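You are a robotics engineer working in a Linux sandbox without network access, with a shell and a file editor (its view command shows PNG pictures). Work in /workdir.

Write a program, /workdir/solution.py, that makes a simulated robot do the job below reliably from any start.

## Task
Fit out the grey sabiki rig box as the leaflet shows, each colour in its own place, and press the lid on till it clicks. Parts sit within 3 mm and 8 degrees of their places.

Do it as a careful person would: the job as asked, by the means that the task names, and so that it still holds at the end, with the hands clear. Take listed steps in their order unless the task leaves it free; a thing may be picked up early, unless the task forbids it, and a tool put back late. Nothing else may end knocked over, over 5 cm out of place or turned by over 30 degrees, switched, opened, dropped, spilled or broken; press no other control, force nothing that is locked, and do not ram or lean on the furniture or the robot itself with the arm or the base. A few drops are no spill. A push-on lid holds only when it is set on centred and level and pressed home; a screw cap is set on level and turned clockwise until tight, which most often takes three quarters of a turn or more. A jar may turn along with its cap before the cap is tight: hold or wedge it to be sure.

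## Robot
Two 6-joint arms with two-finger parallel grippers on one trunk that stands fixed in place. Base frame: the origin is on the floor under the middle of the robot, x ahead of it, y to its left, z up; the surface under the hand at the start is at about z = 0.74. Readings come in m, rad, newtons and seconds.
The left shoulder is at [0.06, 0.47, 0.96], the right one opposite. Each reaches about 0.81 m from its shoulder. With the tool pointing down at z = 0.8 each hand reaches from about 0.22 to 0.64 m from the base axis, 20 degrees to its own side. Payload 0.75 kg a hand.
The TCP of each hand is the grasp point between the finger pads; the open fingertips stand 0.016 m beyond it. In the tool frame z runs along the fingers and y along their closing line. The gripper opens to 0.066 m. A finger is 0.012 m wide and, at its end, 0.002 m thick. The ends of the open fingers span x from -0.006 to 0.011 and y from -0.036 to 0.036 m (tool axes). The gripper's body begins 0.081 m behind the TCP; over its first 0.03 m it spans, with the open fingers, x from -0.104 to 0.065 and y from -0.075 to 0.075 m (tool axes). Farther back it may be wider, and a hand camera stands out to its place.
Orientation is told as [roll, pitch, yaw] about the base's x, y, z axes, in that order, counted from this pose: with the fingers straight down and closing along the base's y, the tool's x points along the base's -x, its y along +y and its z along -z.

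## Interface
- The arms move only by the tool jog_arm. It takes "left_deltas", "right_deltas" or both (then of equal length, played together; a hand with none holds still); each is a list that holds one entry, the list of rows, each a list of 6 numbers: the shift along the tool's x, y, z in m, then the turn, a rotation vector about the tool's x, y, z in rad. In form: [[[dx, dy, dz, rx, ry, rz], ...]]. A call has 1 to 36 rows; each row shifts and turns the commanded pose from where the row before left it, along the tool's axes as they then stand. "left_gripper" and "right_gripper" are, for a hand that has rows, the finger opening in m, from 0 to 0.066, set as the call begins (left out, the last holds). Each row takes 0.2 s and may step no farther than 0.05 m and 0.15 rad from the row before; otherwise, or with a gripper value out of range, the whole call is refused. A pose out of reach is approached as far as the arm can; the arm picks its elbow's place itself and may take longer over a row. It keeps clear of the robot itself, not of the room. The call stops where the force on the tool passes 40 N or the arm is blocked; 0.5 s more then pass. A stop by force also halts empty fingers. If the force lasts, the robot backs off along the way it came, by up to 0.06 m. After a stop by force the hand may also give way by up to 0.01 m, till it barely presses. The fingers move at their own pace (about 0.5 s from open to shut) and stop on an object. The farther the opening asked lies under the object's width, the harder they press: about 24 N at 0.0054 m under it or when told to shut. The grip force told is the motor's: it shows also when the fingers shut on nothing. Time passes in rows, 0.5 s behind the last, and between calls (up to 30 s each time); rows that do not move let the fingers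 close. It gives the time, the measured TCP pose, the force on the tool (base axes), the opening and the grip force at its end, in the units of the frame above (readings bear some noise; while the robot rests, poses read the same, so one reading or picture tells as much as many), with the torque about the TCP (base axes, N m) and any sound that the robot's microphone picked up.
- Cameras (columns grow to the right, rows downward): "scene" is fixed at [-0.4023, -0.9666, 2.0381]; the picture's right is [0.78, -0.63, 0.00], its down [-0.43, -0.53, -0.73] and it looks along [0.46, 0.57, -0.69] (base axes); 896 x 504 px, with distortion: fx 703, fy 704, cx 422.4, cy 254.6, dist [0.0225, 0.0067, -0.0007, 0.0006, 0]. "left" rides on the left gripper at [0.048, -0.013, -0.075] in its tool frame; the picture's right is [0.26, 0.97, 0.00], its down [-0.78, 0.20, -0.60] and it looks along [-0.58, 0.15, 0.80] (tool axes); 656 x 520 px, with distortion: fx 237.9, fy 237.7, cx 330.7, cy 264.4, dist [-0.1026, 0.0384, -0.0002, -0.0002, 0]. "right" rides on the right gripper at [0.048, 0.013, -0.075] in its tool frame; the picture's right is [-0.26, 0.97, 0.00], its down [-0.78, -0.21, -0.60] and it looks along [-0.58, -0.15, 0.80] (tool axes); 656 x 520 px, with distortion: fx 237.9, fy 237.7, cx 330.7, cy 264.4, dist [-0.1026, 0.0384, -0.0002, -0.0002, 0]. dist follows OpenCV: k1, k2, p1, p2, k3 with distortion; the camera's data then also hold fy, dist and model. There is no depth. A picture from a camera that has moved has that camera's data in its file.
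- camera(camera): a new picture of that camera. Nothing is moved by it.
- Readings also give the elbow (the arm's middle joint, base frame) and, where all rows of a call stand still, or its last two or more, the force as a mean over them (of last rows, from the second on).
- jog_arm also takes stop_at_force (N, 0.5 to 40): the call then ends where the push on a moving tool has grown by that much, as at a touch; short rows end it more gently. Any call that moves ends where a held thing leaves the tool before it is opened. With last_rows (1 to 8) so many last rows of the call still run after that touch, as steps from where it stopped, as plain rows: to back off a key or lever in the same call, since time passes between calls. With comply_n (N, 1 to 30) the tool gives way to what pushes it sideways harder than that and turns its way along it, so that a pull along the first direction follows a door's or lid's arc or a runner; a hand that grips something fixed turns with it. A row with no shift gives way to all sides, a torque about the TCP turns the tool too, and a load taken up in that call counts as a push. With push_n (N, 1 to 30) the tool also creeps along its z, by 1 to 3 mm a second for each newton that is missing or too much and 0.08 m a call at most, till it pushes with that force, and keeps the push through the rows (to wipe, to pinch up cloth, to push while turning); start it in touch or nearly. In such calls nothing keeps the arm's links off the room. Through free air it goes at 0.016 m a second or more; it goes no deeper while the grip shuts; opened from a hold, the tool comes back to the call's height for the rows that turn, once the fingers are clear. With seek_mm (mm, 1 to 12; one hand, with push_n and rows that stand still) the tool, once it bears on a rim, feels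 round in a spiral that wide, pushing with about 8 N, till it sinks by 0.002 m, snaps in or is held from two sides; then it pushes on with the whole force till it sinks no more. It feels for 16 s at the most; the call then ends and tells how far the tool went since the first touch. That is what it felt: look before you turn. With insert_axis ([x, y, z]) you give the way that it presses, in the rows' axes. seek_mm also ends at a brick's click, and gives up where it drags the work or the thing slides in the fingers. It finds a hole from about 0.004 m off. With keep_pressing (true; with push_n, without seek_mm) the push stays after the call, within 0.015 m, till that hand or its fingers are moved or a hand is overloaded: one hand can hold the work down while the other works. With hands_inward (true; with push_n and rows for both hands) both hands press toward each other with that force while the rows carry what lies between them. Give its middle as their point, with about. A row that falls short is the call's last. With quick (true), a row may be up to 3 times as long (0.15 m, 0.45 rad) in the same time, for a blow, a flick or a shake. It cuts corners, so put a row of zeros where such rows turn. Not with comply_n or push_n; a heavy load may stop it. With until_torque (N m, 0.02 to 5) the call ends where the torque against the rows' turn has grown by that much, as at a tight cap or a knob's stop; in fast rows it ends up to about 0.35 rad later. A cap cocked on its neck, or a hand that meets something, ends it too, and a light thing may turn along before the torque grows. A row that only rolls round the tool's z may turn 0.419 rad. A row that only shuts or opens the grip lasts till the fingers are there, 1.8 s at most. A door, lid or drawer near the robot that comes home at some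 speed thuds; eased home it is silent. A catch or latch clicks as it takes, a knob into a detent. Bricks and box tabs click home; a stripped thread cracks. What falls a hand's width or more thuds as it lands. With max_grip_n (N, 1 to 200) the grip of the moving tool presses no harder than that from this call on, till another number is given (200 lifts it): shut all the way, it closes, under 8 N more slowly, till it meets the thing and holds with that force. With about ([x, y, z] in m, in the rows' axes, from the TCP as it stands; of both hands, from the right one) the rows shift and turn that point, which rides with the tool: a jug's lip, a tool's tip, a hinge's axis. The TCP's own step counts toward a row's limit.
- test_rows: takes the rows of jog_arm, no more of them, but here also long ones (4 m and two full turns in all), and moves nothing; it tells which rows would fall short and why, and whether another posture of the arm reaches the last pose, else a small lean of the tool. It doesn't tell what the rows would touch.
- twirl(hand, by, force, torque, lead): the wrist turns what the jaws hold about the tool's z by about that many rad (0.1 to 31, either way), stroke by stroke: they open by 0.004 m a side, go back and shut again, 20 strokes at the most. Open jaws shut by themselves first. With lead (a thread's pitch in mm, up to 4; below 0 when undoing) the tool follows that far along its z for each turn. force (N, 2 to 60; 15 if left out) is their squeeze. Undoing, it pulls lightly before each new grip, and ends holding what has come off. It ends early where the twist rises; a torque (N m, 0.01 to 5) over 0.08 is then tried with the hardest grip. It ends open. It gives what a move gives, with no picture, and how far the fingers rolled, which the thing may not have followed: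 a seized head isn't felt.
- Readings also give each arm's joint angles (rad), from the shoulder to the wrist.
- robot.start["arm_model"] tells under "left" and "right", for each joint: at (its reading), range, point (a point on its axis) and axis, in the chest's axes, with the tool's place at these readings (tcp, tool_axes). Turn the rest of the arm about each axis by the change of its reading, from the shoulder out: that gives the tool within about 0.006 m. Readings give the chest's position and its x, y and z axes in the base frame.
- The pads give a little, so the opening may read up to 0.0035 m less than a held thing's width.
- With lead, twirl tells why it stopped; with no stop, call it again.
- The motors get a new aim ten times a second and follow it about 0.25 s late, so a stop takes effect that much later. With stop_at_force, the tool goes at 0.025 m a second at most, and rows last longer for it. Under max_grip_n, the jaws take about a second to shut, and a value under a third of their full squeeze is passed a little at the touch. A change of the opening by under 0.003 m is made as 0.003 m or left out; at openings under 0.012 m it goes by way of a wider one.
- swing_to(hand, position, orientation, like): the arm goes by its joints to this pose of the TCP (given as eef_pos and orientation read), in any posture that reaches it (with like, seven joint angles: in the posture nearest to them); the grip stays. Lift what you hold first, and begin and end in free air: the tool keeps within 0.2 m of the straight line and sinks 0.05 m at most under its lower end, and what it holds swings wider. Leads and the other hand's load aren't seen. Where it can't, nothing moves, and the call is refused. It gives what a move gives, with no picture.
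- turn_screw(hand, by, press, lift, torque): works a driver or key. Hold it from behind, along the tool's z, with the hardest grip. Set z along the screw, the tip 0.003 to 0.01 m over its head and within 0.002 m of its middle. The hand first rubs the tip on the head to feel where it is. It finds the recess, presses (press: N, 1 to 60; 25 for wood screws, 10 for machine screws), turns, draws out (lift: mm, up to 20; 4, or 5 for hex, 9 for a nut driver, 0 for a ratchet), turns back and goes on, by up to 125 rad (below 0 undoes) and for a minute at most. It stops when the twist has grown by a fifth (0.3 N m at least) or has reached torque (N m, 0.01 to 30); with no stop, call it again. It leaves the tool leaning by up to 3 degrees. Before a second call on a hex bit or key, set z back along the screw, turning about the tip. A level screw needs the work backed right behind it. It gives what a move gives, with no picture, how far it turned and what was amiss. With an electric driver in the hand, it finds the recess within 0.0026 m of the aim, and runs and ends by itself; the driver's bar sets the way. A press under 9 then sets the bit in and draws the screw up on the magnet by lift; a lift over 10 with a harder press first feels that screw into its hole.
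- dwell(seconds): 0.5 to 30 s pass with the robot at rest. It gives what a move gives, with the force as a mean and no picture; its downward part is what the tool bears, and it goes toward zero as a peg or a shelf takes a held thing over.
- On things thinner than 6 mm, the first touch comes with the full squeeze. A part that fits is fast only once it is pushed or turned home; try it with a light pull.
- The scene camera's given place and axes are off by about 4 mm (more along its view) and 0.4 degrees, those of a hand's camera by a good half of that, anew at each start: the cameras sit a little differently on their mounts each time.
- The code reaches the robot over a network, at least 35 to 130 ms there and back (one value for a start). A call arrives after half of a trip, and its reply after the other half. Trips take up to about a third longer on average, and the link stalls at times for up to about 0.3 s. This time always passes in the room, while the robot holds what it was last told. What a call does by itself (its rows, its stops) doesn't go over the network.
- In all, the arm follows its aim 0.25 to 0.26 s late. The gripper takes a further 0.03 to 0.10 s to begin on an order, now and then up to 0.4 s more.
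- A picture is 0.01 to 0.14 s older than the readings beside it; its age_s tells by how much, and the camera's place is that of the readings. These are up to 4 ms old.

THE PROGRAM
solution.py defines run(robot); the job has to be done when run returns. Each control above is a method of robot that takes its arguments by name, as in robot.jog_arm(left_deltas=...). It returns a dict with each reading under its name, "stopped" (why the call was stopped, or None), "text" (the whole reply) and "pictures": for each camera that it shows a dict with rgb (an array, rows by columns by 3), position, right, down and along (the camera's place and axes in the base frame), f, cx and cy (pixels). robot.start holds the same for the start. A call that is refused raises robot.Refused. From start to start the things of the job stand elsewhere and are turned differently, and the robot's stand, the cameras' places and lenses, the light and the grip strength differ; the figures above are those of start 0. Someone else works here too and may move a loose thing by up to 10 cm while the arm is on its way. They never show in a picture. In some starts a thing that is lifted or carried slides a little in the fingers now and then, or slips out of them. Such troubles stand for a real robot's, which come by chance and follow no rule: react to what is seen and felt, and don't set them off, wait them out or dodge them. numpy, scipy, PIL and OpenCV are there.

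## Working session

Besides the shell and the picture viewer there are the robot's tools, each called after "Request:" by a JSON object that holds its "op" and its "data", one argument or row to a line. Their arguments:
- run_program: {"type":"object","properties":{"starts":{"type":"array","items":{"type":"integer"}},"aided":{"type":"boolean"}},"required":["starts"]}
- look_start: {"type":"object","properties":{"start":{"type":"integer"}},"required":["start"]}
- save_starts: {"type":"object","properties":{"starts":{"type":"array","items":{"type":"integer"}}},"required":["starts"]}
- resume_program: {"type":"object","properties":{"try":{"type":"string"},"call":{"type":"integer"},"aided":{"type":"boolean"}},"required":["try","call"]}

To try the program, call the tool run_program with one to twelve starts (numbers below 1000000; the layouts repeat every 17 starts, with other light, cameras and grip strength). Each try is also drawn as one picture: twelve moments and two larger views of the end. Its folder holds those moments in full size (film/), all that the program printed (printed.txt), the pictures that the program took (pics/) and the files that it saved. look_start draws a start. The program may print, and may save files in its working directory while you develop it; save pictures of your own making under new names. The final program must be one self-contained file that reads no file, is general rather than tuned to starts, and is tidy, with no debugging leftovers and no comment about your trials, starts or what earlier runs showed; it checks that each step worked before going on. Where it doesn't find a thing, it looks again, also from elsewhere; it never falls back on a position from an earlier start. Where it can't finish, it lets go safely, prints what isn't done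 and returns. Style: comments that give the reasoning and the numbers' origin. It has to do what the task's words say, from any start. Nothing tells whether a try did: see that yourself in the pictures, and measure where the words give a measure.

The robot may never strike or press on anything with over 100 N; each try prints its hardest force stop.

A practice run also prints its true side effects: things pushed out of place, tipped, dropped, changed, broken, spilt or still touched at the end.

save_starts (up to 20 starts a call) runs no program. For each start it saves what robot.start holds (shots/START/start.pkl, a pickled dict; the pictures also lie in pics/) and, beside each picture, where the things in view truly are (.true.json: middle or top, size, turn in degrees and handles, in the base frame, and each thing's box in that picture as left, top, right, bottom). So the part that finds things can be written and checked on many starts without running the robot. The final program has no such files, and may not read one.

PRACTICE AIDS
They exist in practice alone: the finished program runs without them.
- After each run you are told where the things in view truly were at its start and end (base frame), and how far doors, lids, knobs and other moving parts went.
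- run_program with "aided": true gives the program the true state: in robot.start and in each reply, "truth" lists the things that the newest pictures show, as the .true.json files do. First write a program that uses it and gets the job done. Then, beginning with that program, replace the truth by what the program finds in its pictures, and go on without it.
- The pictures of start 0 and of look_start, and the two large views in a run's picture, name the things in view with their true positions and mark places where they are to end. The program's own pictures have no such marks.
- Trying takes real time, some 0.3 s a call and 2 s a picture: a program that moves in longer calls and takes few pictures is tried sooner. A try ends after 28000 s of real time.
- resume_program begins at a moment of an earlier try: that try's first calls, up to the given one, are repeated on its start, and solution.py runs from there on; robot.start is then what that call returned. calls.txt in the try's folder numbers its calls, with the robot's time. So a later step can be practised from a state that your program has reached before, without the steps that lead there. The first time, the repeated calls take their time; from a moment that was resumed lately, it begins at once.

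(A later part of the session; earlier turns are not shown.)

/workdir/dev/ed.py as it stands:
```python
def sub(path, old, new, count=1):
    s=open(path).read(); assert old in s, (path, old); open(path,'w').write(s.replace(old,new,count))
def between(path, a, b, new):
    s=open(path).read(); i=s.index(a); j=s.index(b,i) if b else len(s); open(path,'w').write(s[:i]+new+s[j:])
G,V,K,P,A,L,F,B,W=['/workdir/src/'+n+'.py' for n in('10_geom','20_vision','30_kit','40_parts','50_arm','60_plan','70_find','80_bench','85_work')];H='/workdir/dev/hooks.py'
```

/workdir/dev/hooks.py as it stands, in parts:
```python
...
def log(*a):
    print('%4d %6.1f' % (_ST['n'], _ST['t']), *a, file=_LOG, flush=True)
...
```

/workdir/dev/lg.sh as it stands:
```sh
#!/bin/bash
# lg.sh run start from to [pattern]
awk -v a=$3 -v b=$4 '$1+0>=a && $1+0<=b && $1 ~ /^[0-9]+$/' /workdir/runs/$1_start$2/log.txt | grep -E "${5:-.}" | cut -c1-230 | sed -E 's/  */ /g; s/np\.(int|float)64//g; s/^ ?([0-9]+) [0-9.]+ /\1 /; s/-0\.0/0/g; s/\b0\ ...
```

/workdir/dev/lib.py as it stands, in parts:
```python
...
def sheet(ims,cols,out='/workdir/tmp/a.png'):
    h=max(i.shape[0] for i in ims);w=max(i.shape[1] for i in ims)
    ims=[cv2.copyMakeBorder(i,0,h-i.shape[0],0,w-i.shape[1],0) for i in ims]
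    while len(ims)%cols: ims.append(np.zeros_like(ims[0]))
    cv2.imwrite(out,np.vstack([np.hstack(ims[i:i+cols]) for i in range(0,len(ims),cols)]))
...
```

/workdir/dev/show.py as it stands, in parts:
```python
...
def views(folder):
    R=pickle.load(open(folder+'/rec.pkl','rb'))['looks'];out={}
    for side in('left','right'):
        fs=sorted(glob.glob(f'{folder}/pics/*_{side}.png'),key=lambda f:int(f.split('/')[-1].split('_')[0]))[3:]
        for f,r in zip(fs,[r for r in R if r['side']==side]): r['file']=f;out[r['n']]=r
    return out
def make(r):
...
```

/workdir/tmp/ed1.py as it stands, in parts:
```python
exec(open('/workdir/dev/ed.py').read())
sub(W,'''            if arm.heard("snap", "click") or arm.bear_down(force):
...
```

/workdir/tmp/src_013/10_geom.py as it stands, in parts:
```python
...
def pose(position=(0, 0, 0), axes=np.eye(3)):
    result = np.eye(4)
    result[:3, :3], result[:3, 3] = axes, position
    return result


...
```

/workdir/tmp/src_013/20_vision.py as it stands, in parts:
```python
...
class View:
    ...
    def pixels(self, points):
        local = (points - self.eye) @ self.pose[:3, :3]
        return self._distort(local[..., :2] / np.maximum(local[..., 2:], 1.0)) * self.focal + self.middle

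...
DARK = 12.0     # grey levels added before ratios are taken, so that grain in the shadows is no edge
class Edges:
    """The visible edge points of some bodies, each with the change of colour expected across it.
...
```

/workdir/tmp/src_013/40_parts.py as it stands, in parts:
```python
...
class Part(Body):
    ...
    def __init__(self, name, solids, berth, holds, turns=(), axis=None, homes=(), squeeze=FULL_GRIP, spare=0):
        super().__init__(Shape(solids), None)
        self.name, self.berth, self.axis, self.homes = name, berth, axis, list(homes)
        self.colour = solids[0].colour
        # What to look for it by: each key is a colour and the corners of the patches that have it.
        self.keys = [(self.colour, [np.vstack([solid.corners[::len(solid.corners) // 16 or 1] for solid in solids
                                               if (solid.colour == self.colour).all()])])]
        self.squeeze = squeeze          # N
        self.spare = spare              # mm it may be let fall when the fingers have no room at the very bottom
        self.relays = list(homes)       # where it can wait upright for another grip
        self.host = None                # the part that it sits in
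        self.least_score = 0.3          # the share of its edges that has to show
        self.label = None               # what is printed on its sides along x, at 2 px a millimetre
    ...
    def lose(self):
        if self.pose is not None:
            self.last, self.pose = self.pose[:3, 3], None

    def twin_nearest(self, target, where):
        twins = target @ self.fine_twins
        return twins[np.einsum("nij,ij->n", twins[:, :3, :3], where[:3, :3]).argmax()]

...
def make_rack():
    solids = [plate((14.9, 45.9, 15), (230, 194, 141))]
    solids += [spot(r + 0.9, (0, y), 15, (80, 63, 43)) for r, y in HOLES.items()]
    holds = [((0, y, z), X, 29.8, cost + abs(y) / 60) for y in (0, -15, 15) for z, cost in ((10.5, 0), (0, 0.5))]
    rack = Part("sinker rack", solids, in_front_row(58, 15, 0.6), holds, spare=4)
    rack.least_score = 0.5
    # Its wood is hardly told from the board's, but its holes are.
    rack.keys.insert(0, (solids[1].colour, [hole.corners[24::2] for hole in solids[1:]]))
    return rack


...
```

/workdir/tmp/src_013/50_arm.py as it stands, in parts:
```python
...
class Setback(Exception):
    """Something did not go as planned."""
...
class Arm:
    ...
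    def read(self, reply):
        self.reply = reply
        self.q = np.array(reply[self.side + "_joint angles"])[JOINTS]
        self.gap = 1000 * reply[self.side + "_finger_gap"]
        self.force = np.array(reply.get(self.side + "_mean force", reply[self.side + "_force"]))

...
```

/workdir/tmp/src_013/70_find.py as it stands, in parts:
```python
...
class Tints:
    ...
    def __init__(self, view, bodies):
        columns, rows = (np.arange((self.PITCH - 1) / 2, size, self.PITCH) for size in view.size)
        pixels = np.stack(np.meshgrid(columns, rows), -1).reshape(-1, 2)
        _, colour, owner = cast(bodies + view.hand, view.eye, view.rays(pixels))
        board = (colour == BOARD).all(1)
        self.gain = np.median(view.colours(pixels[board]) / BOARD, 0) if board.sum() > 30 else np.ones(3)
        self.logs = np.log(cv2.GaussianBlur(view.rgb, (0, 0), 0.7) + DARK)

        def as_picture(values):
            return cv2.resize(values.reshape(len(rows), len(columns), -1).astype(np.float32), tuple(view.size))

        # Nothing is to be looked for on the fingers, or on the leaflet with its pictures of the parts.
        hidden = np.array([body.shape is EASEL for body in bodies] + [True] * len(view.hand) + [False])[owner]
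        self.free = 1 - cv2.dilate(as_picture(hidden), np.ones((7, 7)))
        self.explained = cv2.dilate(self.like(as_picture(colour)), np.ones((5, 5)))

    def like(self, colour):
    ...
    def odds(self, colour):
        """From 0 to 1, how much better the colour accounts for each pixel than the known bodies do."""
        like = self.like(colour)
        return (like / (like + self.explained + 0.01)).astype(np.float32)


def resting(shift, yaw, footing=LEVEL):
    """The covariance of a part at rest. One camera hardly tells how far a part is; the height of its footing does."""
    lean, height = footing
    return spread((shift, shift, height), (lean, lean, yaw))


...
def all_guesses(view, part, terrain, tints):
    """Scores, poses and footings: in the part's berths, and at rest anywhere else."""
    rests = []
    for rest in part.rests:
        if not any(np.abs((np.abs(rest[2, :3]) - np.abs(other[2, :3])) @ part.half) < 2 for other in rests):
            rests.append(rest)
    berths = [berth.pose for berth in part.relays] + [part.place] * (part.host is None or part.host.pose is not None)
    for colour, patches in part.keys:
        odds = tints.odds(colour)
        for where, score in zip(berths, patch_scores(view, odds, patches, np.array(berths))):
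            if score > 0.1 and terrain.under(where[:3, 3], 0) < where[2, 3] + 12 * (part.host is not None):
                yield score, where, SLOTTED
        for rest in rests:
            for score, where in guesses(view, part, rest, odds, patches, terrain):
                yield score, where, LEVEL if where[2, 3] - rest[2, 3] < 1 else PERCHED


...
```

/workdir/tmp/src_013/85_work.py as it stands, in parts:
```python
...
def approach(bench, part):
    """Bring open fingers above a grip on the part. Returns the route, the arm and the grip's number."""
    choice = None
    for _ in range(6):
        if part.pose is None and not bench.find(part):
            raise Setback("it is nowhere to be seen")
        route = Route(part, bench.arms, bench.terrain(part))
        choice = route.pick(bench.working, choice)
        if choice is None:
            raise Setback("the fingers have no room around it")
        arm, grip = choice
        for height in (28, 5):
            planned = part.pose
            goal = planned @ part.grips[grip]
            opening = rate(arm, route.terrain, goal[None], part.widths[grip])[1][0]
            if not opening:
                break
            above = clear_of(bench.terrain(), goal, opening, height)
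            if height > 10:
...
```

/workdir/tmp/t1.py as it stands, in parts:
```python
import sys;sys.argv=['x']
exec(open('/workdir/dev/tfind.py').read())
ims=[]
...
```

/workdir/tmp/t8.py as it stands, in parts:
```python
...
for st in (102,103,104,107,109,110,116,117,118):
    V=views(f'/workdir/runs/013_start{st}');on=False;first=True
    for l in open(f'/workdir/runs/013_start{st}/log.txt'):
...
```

View /workdir/tmp/a.png

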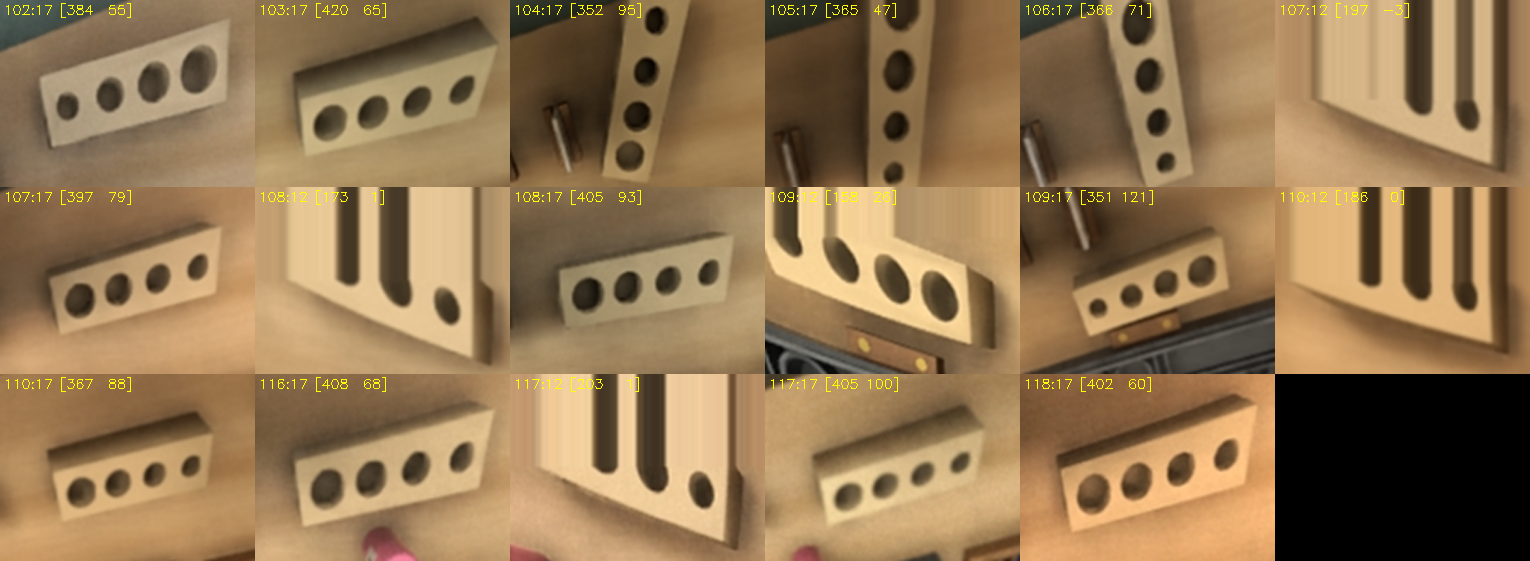

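```bash
cd /workdir && cat > tmp/p1.py <<'E'
exec(open('/workdir/dev/ed.py').read())
sub(F,'''        self.explained = cv2.dilate(self.like(as_picture(colour)), np.ones((5, 5)))
''','''        self.known = as_picture(colour)
        self.explained = cv2.dilate(self.like(self.known), np.ones((5, 5)))
''')
sub(F,'''        return (like / (like + self.explained + 0.01)).astype(np.float32)
''','''        return (like / (like + self.explained + 0.01)).astype(np.float32)

    def pits(self):
        """From 0 to 1, how much each pixel lies in a small dark patch that the known bodies do not account for."""
        seen, known = (cv2.morphologyEx(logs.mean(-1), cv2.MORPH_BLACKHAT, np.ones((31, 31))).clip(0, 0.5) / 0.5
                       for logs in (self.logs, np.log(self.known + DARK)))
        return seen * (1 - 0.7 * cv2.dilate(known, np.ones((5, 5)))) * self.free
''')
sub(F,'''        odds = tints.odds(colour)
''','''        odds = tints.pits() if colour is None else tints.odds(colour)
''')
sub(P,'''rack.keys.insert(0, (solids[1].colour, [''','''rack.keys.insert(0, (None, [''')
sub(P,'''each key is a colour and the corners of the patches that have it.''','''each key is a colour (None for holes) and the corners of the patches that have it.''')
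E
python3 tmp/p1.py; cat > dev/tf2.sh <<'E'
#!/bin/bash
cd /workdir; python3 dev/tfind.py "$1" 013:102 013:103 013:104 013:105 013:106 013:107 > tmp/f1.txt & python3 dev/tfind.py "$1" 013:108 013:109 013:110 013:116 013:117 013:118 > tmp/f2.txt; wait; cat tmp/f1.txt tmp/f2.txt | cut -c1-150
E
chmod +x dev/tf2.sh; dev/tf2.sh rack
```

```text
102 17 sinker vis 358 T0.86+0.85/335 f0.68+0.47/346 f0.64+0.46/318 f0.48+0.45/325 T0.48+0.59/354 T0.43+0.85/338 => 1.75 OK
102 19 sinker vis 0 f0.62+0.20/131 f0.58+0.27/152 f0.55+0.14/145 f0.40+0.27/152 f0.38+0.26/152 f0.38+0.27/152 => False
103 12 sinker vis 64 f0.56+0.28/244 f0.52+0.28/242 f0.49+0.29/231 => False
103 14 sinker vis 0 f0.39+0.24/335 f0.39+0.24/332 => False
103 17 sinker vis 365 T0.98+0.87/359 f0.79+0.46/349 f0.65+0.40/375 T0.37+0.66/360 => 1.86 OK
104 14 sinker vis 0 f0.41+0.21/311 => False
104 17 sinker vis 308 T0.94+0.78/307 f0.74+0.47/298 f0.63+0.44/300 f0.28+0.41/301 => 1.75 OK
105 12 sinker vis 23 f0.47+0.22/219 f0.37+0.29/206 => False
105 14 sinker vis 0 f0.41+0.20/326 => False
105 32 sinker vis 0 f0.50+0.12/261 f0.50+0.14/249 f0.49+0.14/217 f0.40+0.23/271 => False
105 17 sinker vis 260 T0.68+0.72/258 f0.62+0.39/340 f0.47+0.16/285 f0.42+0.38/336 f0.29+0.39/137 => 1.40 OK
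105 19 sinker vis 14 f0.56+0.28/127 f0.55+0.23/131 f0.53+0.20/134 f0.55+0.26/148 f0.47+0.27/155 f0.46+0.25/153 => False
105 21 sinker vis 0 f0.60+0.21/175 f0.59+0.19/191 f0.56+0.23/179 => False
105 23 sinker vis 0 f0.58+0.27/190 f0.58+0.24/203 f0.58+0.26/97 f0.61+0.19/197 f0.60+0.24/204 f0.57+0.26/217 => False
105 29 sinker vis 0 f0.57+0.22/153 f0.56+0.21/157 f0.56+0.21/167 f0.43+0.35/242 f0.41+0.24/255 f0.40+0.25/256 => False
106 12 sinker vis 57 f0.32+0.29/144 => False
106 17 sinker vis 312 T0.88+0.73/294 f0.65+0.63/256 f0.62+0.39/313 T0.46+0.54/280 f0.42+0.37/306 f0.33+0.30/145 => 1.69 OK
106 19 sinker vis 13 f0.55+0.22/132 f0.54+0.17/129 f0.53+0.22/117 f0.44+0.23/147 f0.42+0.25/152 f0.41+0.27/142 => False
107 12 sinker vis 172 f0.48+0.20/307 => False
107 17 sinker vis 321 T0.98+0.85/321 f0.78+0.56/292 f0.64+0.40/333 T0.37+0.63/323 => 1.83 OK
107 19 sinker vis 0 f0.60+0.28/111 f0.57+0.25/121 f0.56+0.20/127 f0.54+0.26/143 f0.52+0.26/145 f0.47+0.28/151 => False
107 21 sinker vis 0 f0.63+0.22/176 f0.59+0.23/190 f0.58+0.20/179 => False
108 12 sinker vis 207 f0.45+0.26/192 f0.43+0.29/325 f0.42+0.51/274 => 1.16 FALSE
108 17 sinker vis 319 T0.94+0.81/320 f0.75+0.55/291 f0.68+0.46/328 T0.43+0.60/324 f0.37+0.48/322 f0.31+0.45/328 => 1.75 OK
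108 19 sinker vis 40 f0.58+0.24/132 f0.57+0.28/111 f0.57+0.24/126 f0.43+0.26/150 f0.42+0.28/135 f0.42+0.30/144 => False
109 12 sinker vis 263 f0.78+0.45/293 T0.62+0.95/263 f0.61+0.38/297 => 1.57 OK
109 17 sinker vis 266 T0.96+0.86/267 f0.74+0.53/278 f0.65+0.45/261 f0.37+0.29/152 => 1.82 OK
110 12 sinker vis 193 f0.57+0.15/310 f0.56+0.12/337 f0.52+0.12/335 => False
110 14 sinker vis 0 f0.41+0.22/319 => False
110 24 sinker vis 0 f0.37+0.25/224 => False
110 32 sinker vis 0 f0.53+0.11/252 f0.50+0.11/217 f0.50+0.12/267 => False
110 17 sinker vis 303 T0.98+0.86/304 f0.78+0.55/281 f0.66+0.41/304 => 1.85 OK
110 19 sinker vis 0 f0.56+0.26/127 f0.53+0.24/136 f0.52+0.24/122 f0.56+0.20/168 f0.52+0.22/162 f0.44+0.27/144 => False
110 21 sinker vis 0 f0.57+0.23/198 f0.56+0.23/176 f0.56+0.24/179 => False
110 29 sinker vis 0 f0.54+0.19/164 f0.53+0.16/174 f0.53+0.18/175 f0.41+0.26/239 f0.40+0.22/241 f0.39+0.23/243 => False
116 12 sinker vis 9 f0.42+0.20/224 f0.41+0.23/243 => False
116 26 sinker vis 0 f0.44+0.17/180 f0.42+0.20/162 => False
116 32 sinker vis 0 f0.53+0.13/253 f0.52+0.13/218 f0.52+0.13/215 => False
116 17 sinker vis 369 T0.98+0.78/368 f0.77+0.50/336 f0.63+0.38/379 T0.36+0.57/366 f0.35+0.46/131 f0.31+0.33/146 => 1.77 OK
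116 19 sinker vis 0 f0.55+0.26/111 f0.54+0.20/126 f0.53+0.21/118 => False
116 21 sinker vis 0 f0.58+0.21/200 f0.56+0.22/166 f0.56+0.21/178 => False
116 23 sinker vis 0 f0.58+0.29/190 f0.58+0.24/109 f0.58+0.23/204 f0.49+0.16/253 f0.46+0.18/254 f0.46+0.16/249 => False
116 29 sinker vis 0 f0.52+0.17/169 f0.52+0.17/173 f0.51+0.17/178 => False
117 12 sinker vis 207 f0.52+0.11/359 f0.51+0.10/366 => False
117 32 sinker vis 0 f0.57+0.12/260 f0.55+0.13/246 f0.53+0.14/270 => False
117 17 sinker vis 302 T0.97+0.81/300 f0.77+0.51/301 f0.66+0.40/313 f0.41+0.23/273 => 1.77 OK
117 19 sinker vis 0 f0.55+0.25/118 f0.55+0.24/123 f0.53+0.21/117 f0.44+0.19/156 f0.43+0.26/151 f0.42+0.25/152 => False
117 21 sinker vis 0 f0.56+0.21/175 f0.55+0.20/178 f0.55+0.24/179 => False
117 29 sinker vis 0 f0.54+0.20/164 f0.52+0.18/158 f0.52+0.19/154 f0.45+0.29/250 f0.41+0.22/246 => False
118 17 sinker vis 370 T0.99+0.87/365 f0.79+0.54/331 f0.63+0.41/380 => 1.86 OK
118 19 sinker vis 0 f0.59+0.25/119 f0.55+0.23/125 f0.54+0.25/111 f0.45+0.23/160 f0.45+0.23/164 f0.42+0.25/156 => False
```

```bash
cd /workdir && cat > tmp/p1.py <<'E'
exec(open('/workdir/dev/ed.py').read())
sub(F,'''        return seen * (1 - 0.7 * cv2.dilate(known, np.ones((5, 5)))) * self.free
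''','''        return 0.7 * seen * (1 - 0.7 * cv2.dilate(known, np.ones((5, 5)))) * self.free      # weaker evidence than a colour
''')
sub(W,'''        if choice is None:
            raise Setback("the fingers have no room around it")''','''        if choice is None:
            part.lose()         # it may not be what it was taken for
            raise Setback("the fingers have no room around it")''')
E
python3 tmp/p1.py; for s in 102 103 104 105 106 107 108 109 116 118; do echo "-- $s"; dev/lg.sh 013 $s 0 2000 "see snap|GO_IN snap|FIT snap|SLIPPED.*XX" | cut -c1-170 | grep -A3 "GO_IN snap carton True" | head -9; done
```

```text
-- 102
159 GO_IN snap carton True height -0.5 final
162 see snap carton True 0.69/192 0.70/188 0.66/148 0.24/199 0.71/183 moved (2.6 0.9 -0.1 | 0.4 -0.3 1.4) at [-134.4 -321.1 14.1] (0.3, 0.1)
164 see snap carton True 0.79/138 moved (2.7 1.8 0 | 0 0.6 0.6) at [-134.3 -320.2 14.2] (0.3, 0.1)
166 see snap carton True 0.66/129 0.66/129 moved (0.2 0.6 0.1 | -0.3 0.1 0.7) at [-134.1 -319.6 14.3] (0.3, 0.1)
--
178 GO_IN snap carton True height -0.5 final
181 see snap carton True 0.66/112 0.50/118 0.37/127 0.39/168 0.67/112 moved (-1.1 1.0 0.1 | -0.1 -1.4 -0.1) at [-32.6 -89.5 28.1] (2, 0.15)
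181 == FIT snap carton True (-1.1 1.0 0.1 | -0.1 -1.4 -0.1)
-- 103
147 GO_IN snap carton True height -0.5 final
150 see snap carton True 0.64/74 0.67/74 0.67/62 0.58/60 0.69/74 moved (0.4 0.2 0.1 | -0.4 0.8 0.4) at [-31.1 -90.3 28.1] (2, 0.15)
150 == FIT snap carton True (0.4 0.2 0.1 | -0.4 0.8 0.4)
-- 104
188 GO_IN snap carton True height -0.5 final
191 see snap carton True 0.35/95 0.68/108 0.57/118 0.57/118 0.67/112 moved (-1.5 -4.1 6.2 | -4.5 1.6 0.3) at [-33. -94.6 34.2] (4, 1.5)
193 see snap carton True 0.64/81 0.76/98 moved (0 -0.3 7.8 | 0.4 -2.5 -0.5) at [-31.5 -90.8 35.8] (4, 1.5)
195 see snap carton True 0.70/105 0.72/104 moved (-1.9 -3.3 -0.2 | -3.4 4.1 0.3) at [-33.4 -94.1 35.6] (4, 1.5)
--
208 GO_IN snap carton True height -0.5 final
211 see snap carton True 0.40/95 0.65/96 0.65/97 0.55/103 0.65/95 moved (-1.0 -4.7 7.5 | -6.1 1.1 -0.8) at [-32.5 -95.2 35.5] (4, 1.5)
213 see snap carton True 0.52/90 0.65/96 0.81/80 moved (-2.1 1.0 17.0 | -2.2 -1.1 -0.5) at [-33.6 -89.5 45. ] (4, 1.5)
215 see snap carton True 0.68/102 0.57/89 moved (-0.3 -4.1 -5.5 | 0 2.3 0.4) at [-34. -93.6 39.4] (4, 1.5)
-- 105
137 GO_IN snap carton True height -0.5 final
140 see snap carton True 0.51/92 0.62/81 0.49/79 0.37/97 0.50/102 moved (-2.0 3.3 5.5 | 1.7 -1.2 0.1) at [-33.5 -87.2 33.5] (4, 1.5)
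142 see snap carton True 0.55/93 0.74/74 moved (-0.7 1.2 5.3 | -1.0 1.7 -0.6) at [-32.2 -89.3 33.3] (4, 1.5)
144 see snap carton True 0.62/105 0.62/106 moved (-1.0 -3.1 0.7 | -2.5 3.1 1.1) at [-33.2 -92.4 34. ] (4, 1.5)
--
157 GO_IN snap carton True height -0.5 final
160 see snap carton True 0.30/94 0.49/95 0.49/95 0.49/90 0.48/80 moved (-1.2 -1.3 6.8 | -3.3 1.9 0.2) at [-32.7 -91.8 34.8] (4, 1.5)
162 see snap carton True 0.33/99 0.51/109 0.56/109 0.52/102 0.43/109 moved (-4.5 1.0 11.7 | -2.6 8.8 0.3) at [-36. -89.5 39.7] (4, 1.5)
164 see snap carton True 0.54/84 0.77/82 moved (-1.5 2.7 3.7 | 0.9 -17.8 -0.1) at [-37.5 -86.8 43.4] (4, 1.5)
-- 106
229 GO_IN snap carton True height -0.5 final
232 see snap carton True 0.50/124 0.52/88 0.51/123 0.31/172 0.51/90 moved (-0.7 0.9 0.1 | 0.1 -0.8 0.4) at [-32.2 -89.6 28.1] (2, 0.15)
232 == FIT snap carton True (-0.7 0.9 0.1 | 0.1 -0.8 0.4)
-- 107
194 GO_IN snap carton True height -0.5 final
197 see snap carton True 0.62/97 0.66/97 0.61/125 0.48/110 0.67/97 moved (0.7 1.3 0.1 | 1.0 0 -0.5) at [-30.8 -89.2 28.1] (2, 0.15)
197 == FIT snap carton True (0.7 1.3 0.1 | 1.0 0 -0.5)
-- 108
167 GO_IN snap carton True height -0.5 final
170 see snap carton True 0.23/202 0.28/193 0.27/193 0.22/152 0.42/106 moved (-10.0 1.1 -2.9 | -7.3 -5.7 1.6) at [-147. -158.9 21.1] (4, 1.5)
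172 see snap carton True 0.04/98 0.39/129 0.28/131 0.31/74 0.41/74 moved (2.6 -8.6 0.2 | 0.9 0.4 1.4) at [-134.4 -168.6 24.2] (4, 1.5)
174 see snap carton True 0.42/93 0.40/87 moved (2.0 -1.8 -0.2 | 1.3 -5.9 -0.2) at [-132.4 -170.3 24. ] (4, 1.5)
-- 109
188 GO_IN snap carton True height -0.5 final
191 see snap carton True 0.54/138 0.65/109 0.50/118 0.51/121 0.61/114 moved (-1.3 -3.1 5.5 | -4.3 -0.2 -0.6) at [-32.8 -93.6 33.5] (4, 1.5)
193 see snap carton True 0.46/82 0.70/98 0.78/74 moved (-0.8 1.0 13.5 | -2.3 -3.9 -0.2) at [-32.3 -89.5 41.5] (4, 1.5)
195 see snap carton True 0.57/110 0.55/83 moved (-2.8 1.8 -2.9 | 4.9 -2.9 2.4) at [-35.1 -87.7 38.6] (4, 1.5)
--
226 GO_IN snap carton True height -0.5 final
229 see snap carton True 0.61/137 0.60/140 0.38/108 0.44/193 0.61/100 moved (0.1 0.1 0.1 | -0.1 -0.9 0) at [-31.4 -90.4 28.1] (2, 0.15)
229 == FIT snap carton True (0.1 0.1 0.1 | -0.1 -0.9 0)
-- 116
189 GO_IN snap carton True height -0.5 final
192 see snap carton True 0.45/92 0.60/96 0.67/110 0.51/118 0.58/101 moved (-1.2 -4.3 7.1 | -4.6 -0.7 -0.7) at [-32.7 -94.8 35.1] (4, 1.5)
194 see snap carton True 0.46/81 0.76/74 moved (-1.3 1.8 13.2 | 0.4 -3.1 -0.3) at [-32.8 -88.7 41.2] (4, 1.5)
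196 see snap carton True 0.65/116 0.67/94 moved (-0.7 -2.5 -3.1 | 2.7 2.0 0.5) at [-33.4 -91.2 38.1] (4, 1.5)
--
269 GO_IN snap carton True height -0.5 final
272 see snap carton True 0.77/195 moved (-0.7 1.5 0 | 0 -0.8 0.6) at [17.3 -179.5 24. ] (0.3, 0.1)
274 see snap carton True 0.64/114 0.64/114 moved (0 -0.2 0.1 | -0.1 0.3 -0.4) at [17.4 -179.7 24. ] (0.3, 0.1)
277 see snap carton True 0.61/100 moved (0.3 0 -0.1 | -0.1 0.8 0.1) at [17.6 -179.7 24. ] (1, 0.1)
-- 118
158 GO_IN snap carton True height -0.5 final
161 see snap carton True 0.56/114 0.58/107 0.58/94 0.52/104 0.62/100 moved (0.5 0.1 0.2 | -1.9 0 -0.7) at [-31. -90.4 28.2] (2, 0.15)
161 == FIT snap carton True (0.5 0.1 0.2 | -1.9 0 -0.7)
```

```bash
cd /workdir && cat > tmp/t2.py <<'E'
import sys;A=sys.argv[1:];sys.argv=['x']
exec(open('/workdir/dev/tfind.py').read())
ims=[]
for a in A[1:]:
    st,n=map(int,a.split(':'))
    v=make(views(f'/workdir/runs/013_start{st}')[n]);p=[p for p in v.parts if p.name==A[0]][0]
    p.pose=p.twin_nearest(p.place,p.pose)
    c=v.pixels((p.pose[:3,3]+10*Z)[None])[0].astype(int);sc=2.5;w,h=120,130
    im=(cv2.resize(v.rgb[:,:,::-1]/255,None,fx=sc,fy=sc,interpolation=cv2.INTER_CUBIC).clip(0,1)**.75*255).astype(np.uint8)
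    for u in v.pixels(Edges(v,[p],v.fix+[q for q in v.parts if q is not p and q.pose is not None],3000,shun=v.fingers).points): x,y=np.round((u+.5)*sc-.5).astype(int);im[y:y+2,x:x+2]=(0,255,0)
    im=cv2.getRectSubPix(im,(int(w*sc),int(h*sc)),(float(c[0]*sc),float(c[1]*sc)))
    cv2.putText(im,a,(3,14),0,.5,(0,255,255),1);ims.append(im)
sheet(ims,5)
E
python3 tmp/t2.py "snap carton" 104:191 104:193 104:211 104:213 105:140 105:142 109:191 109:193 116:192 116:194 103:150 106:232 107:197 118:161 109:229
```

```text
(no output)
```

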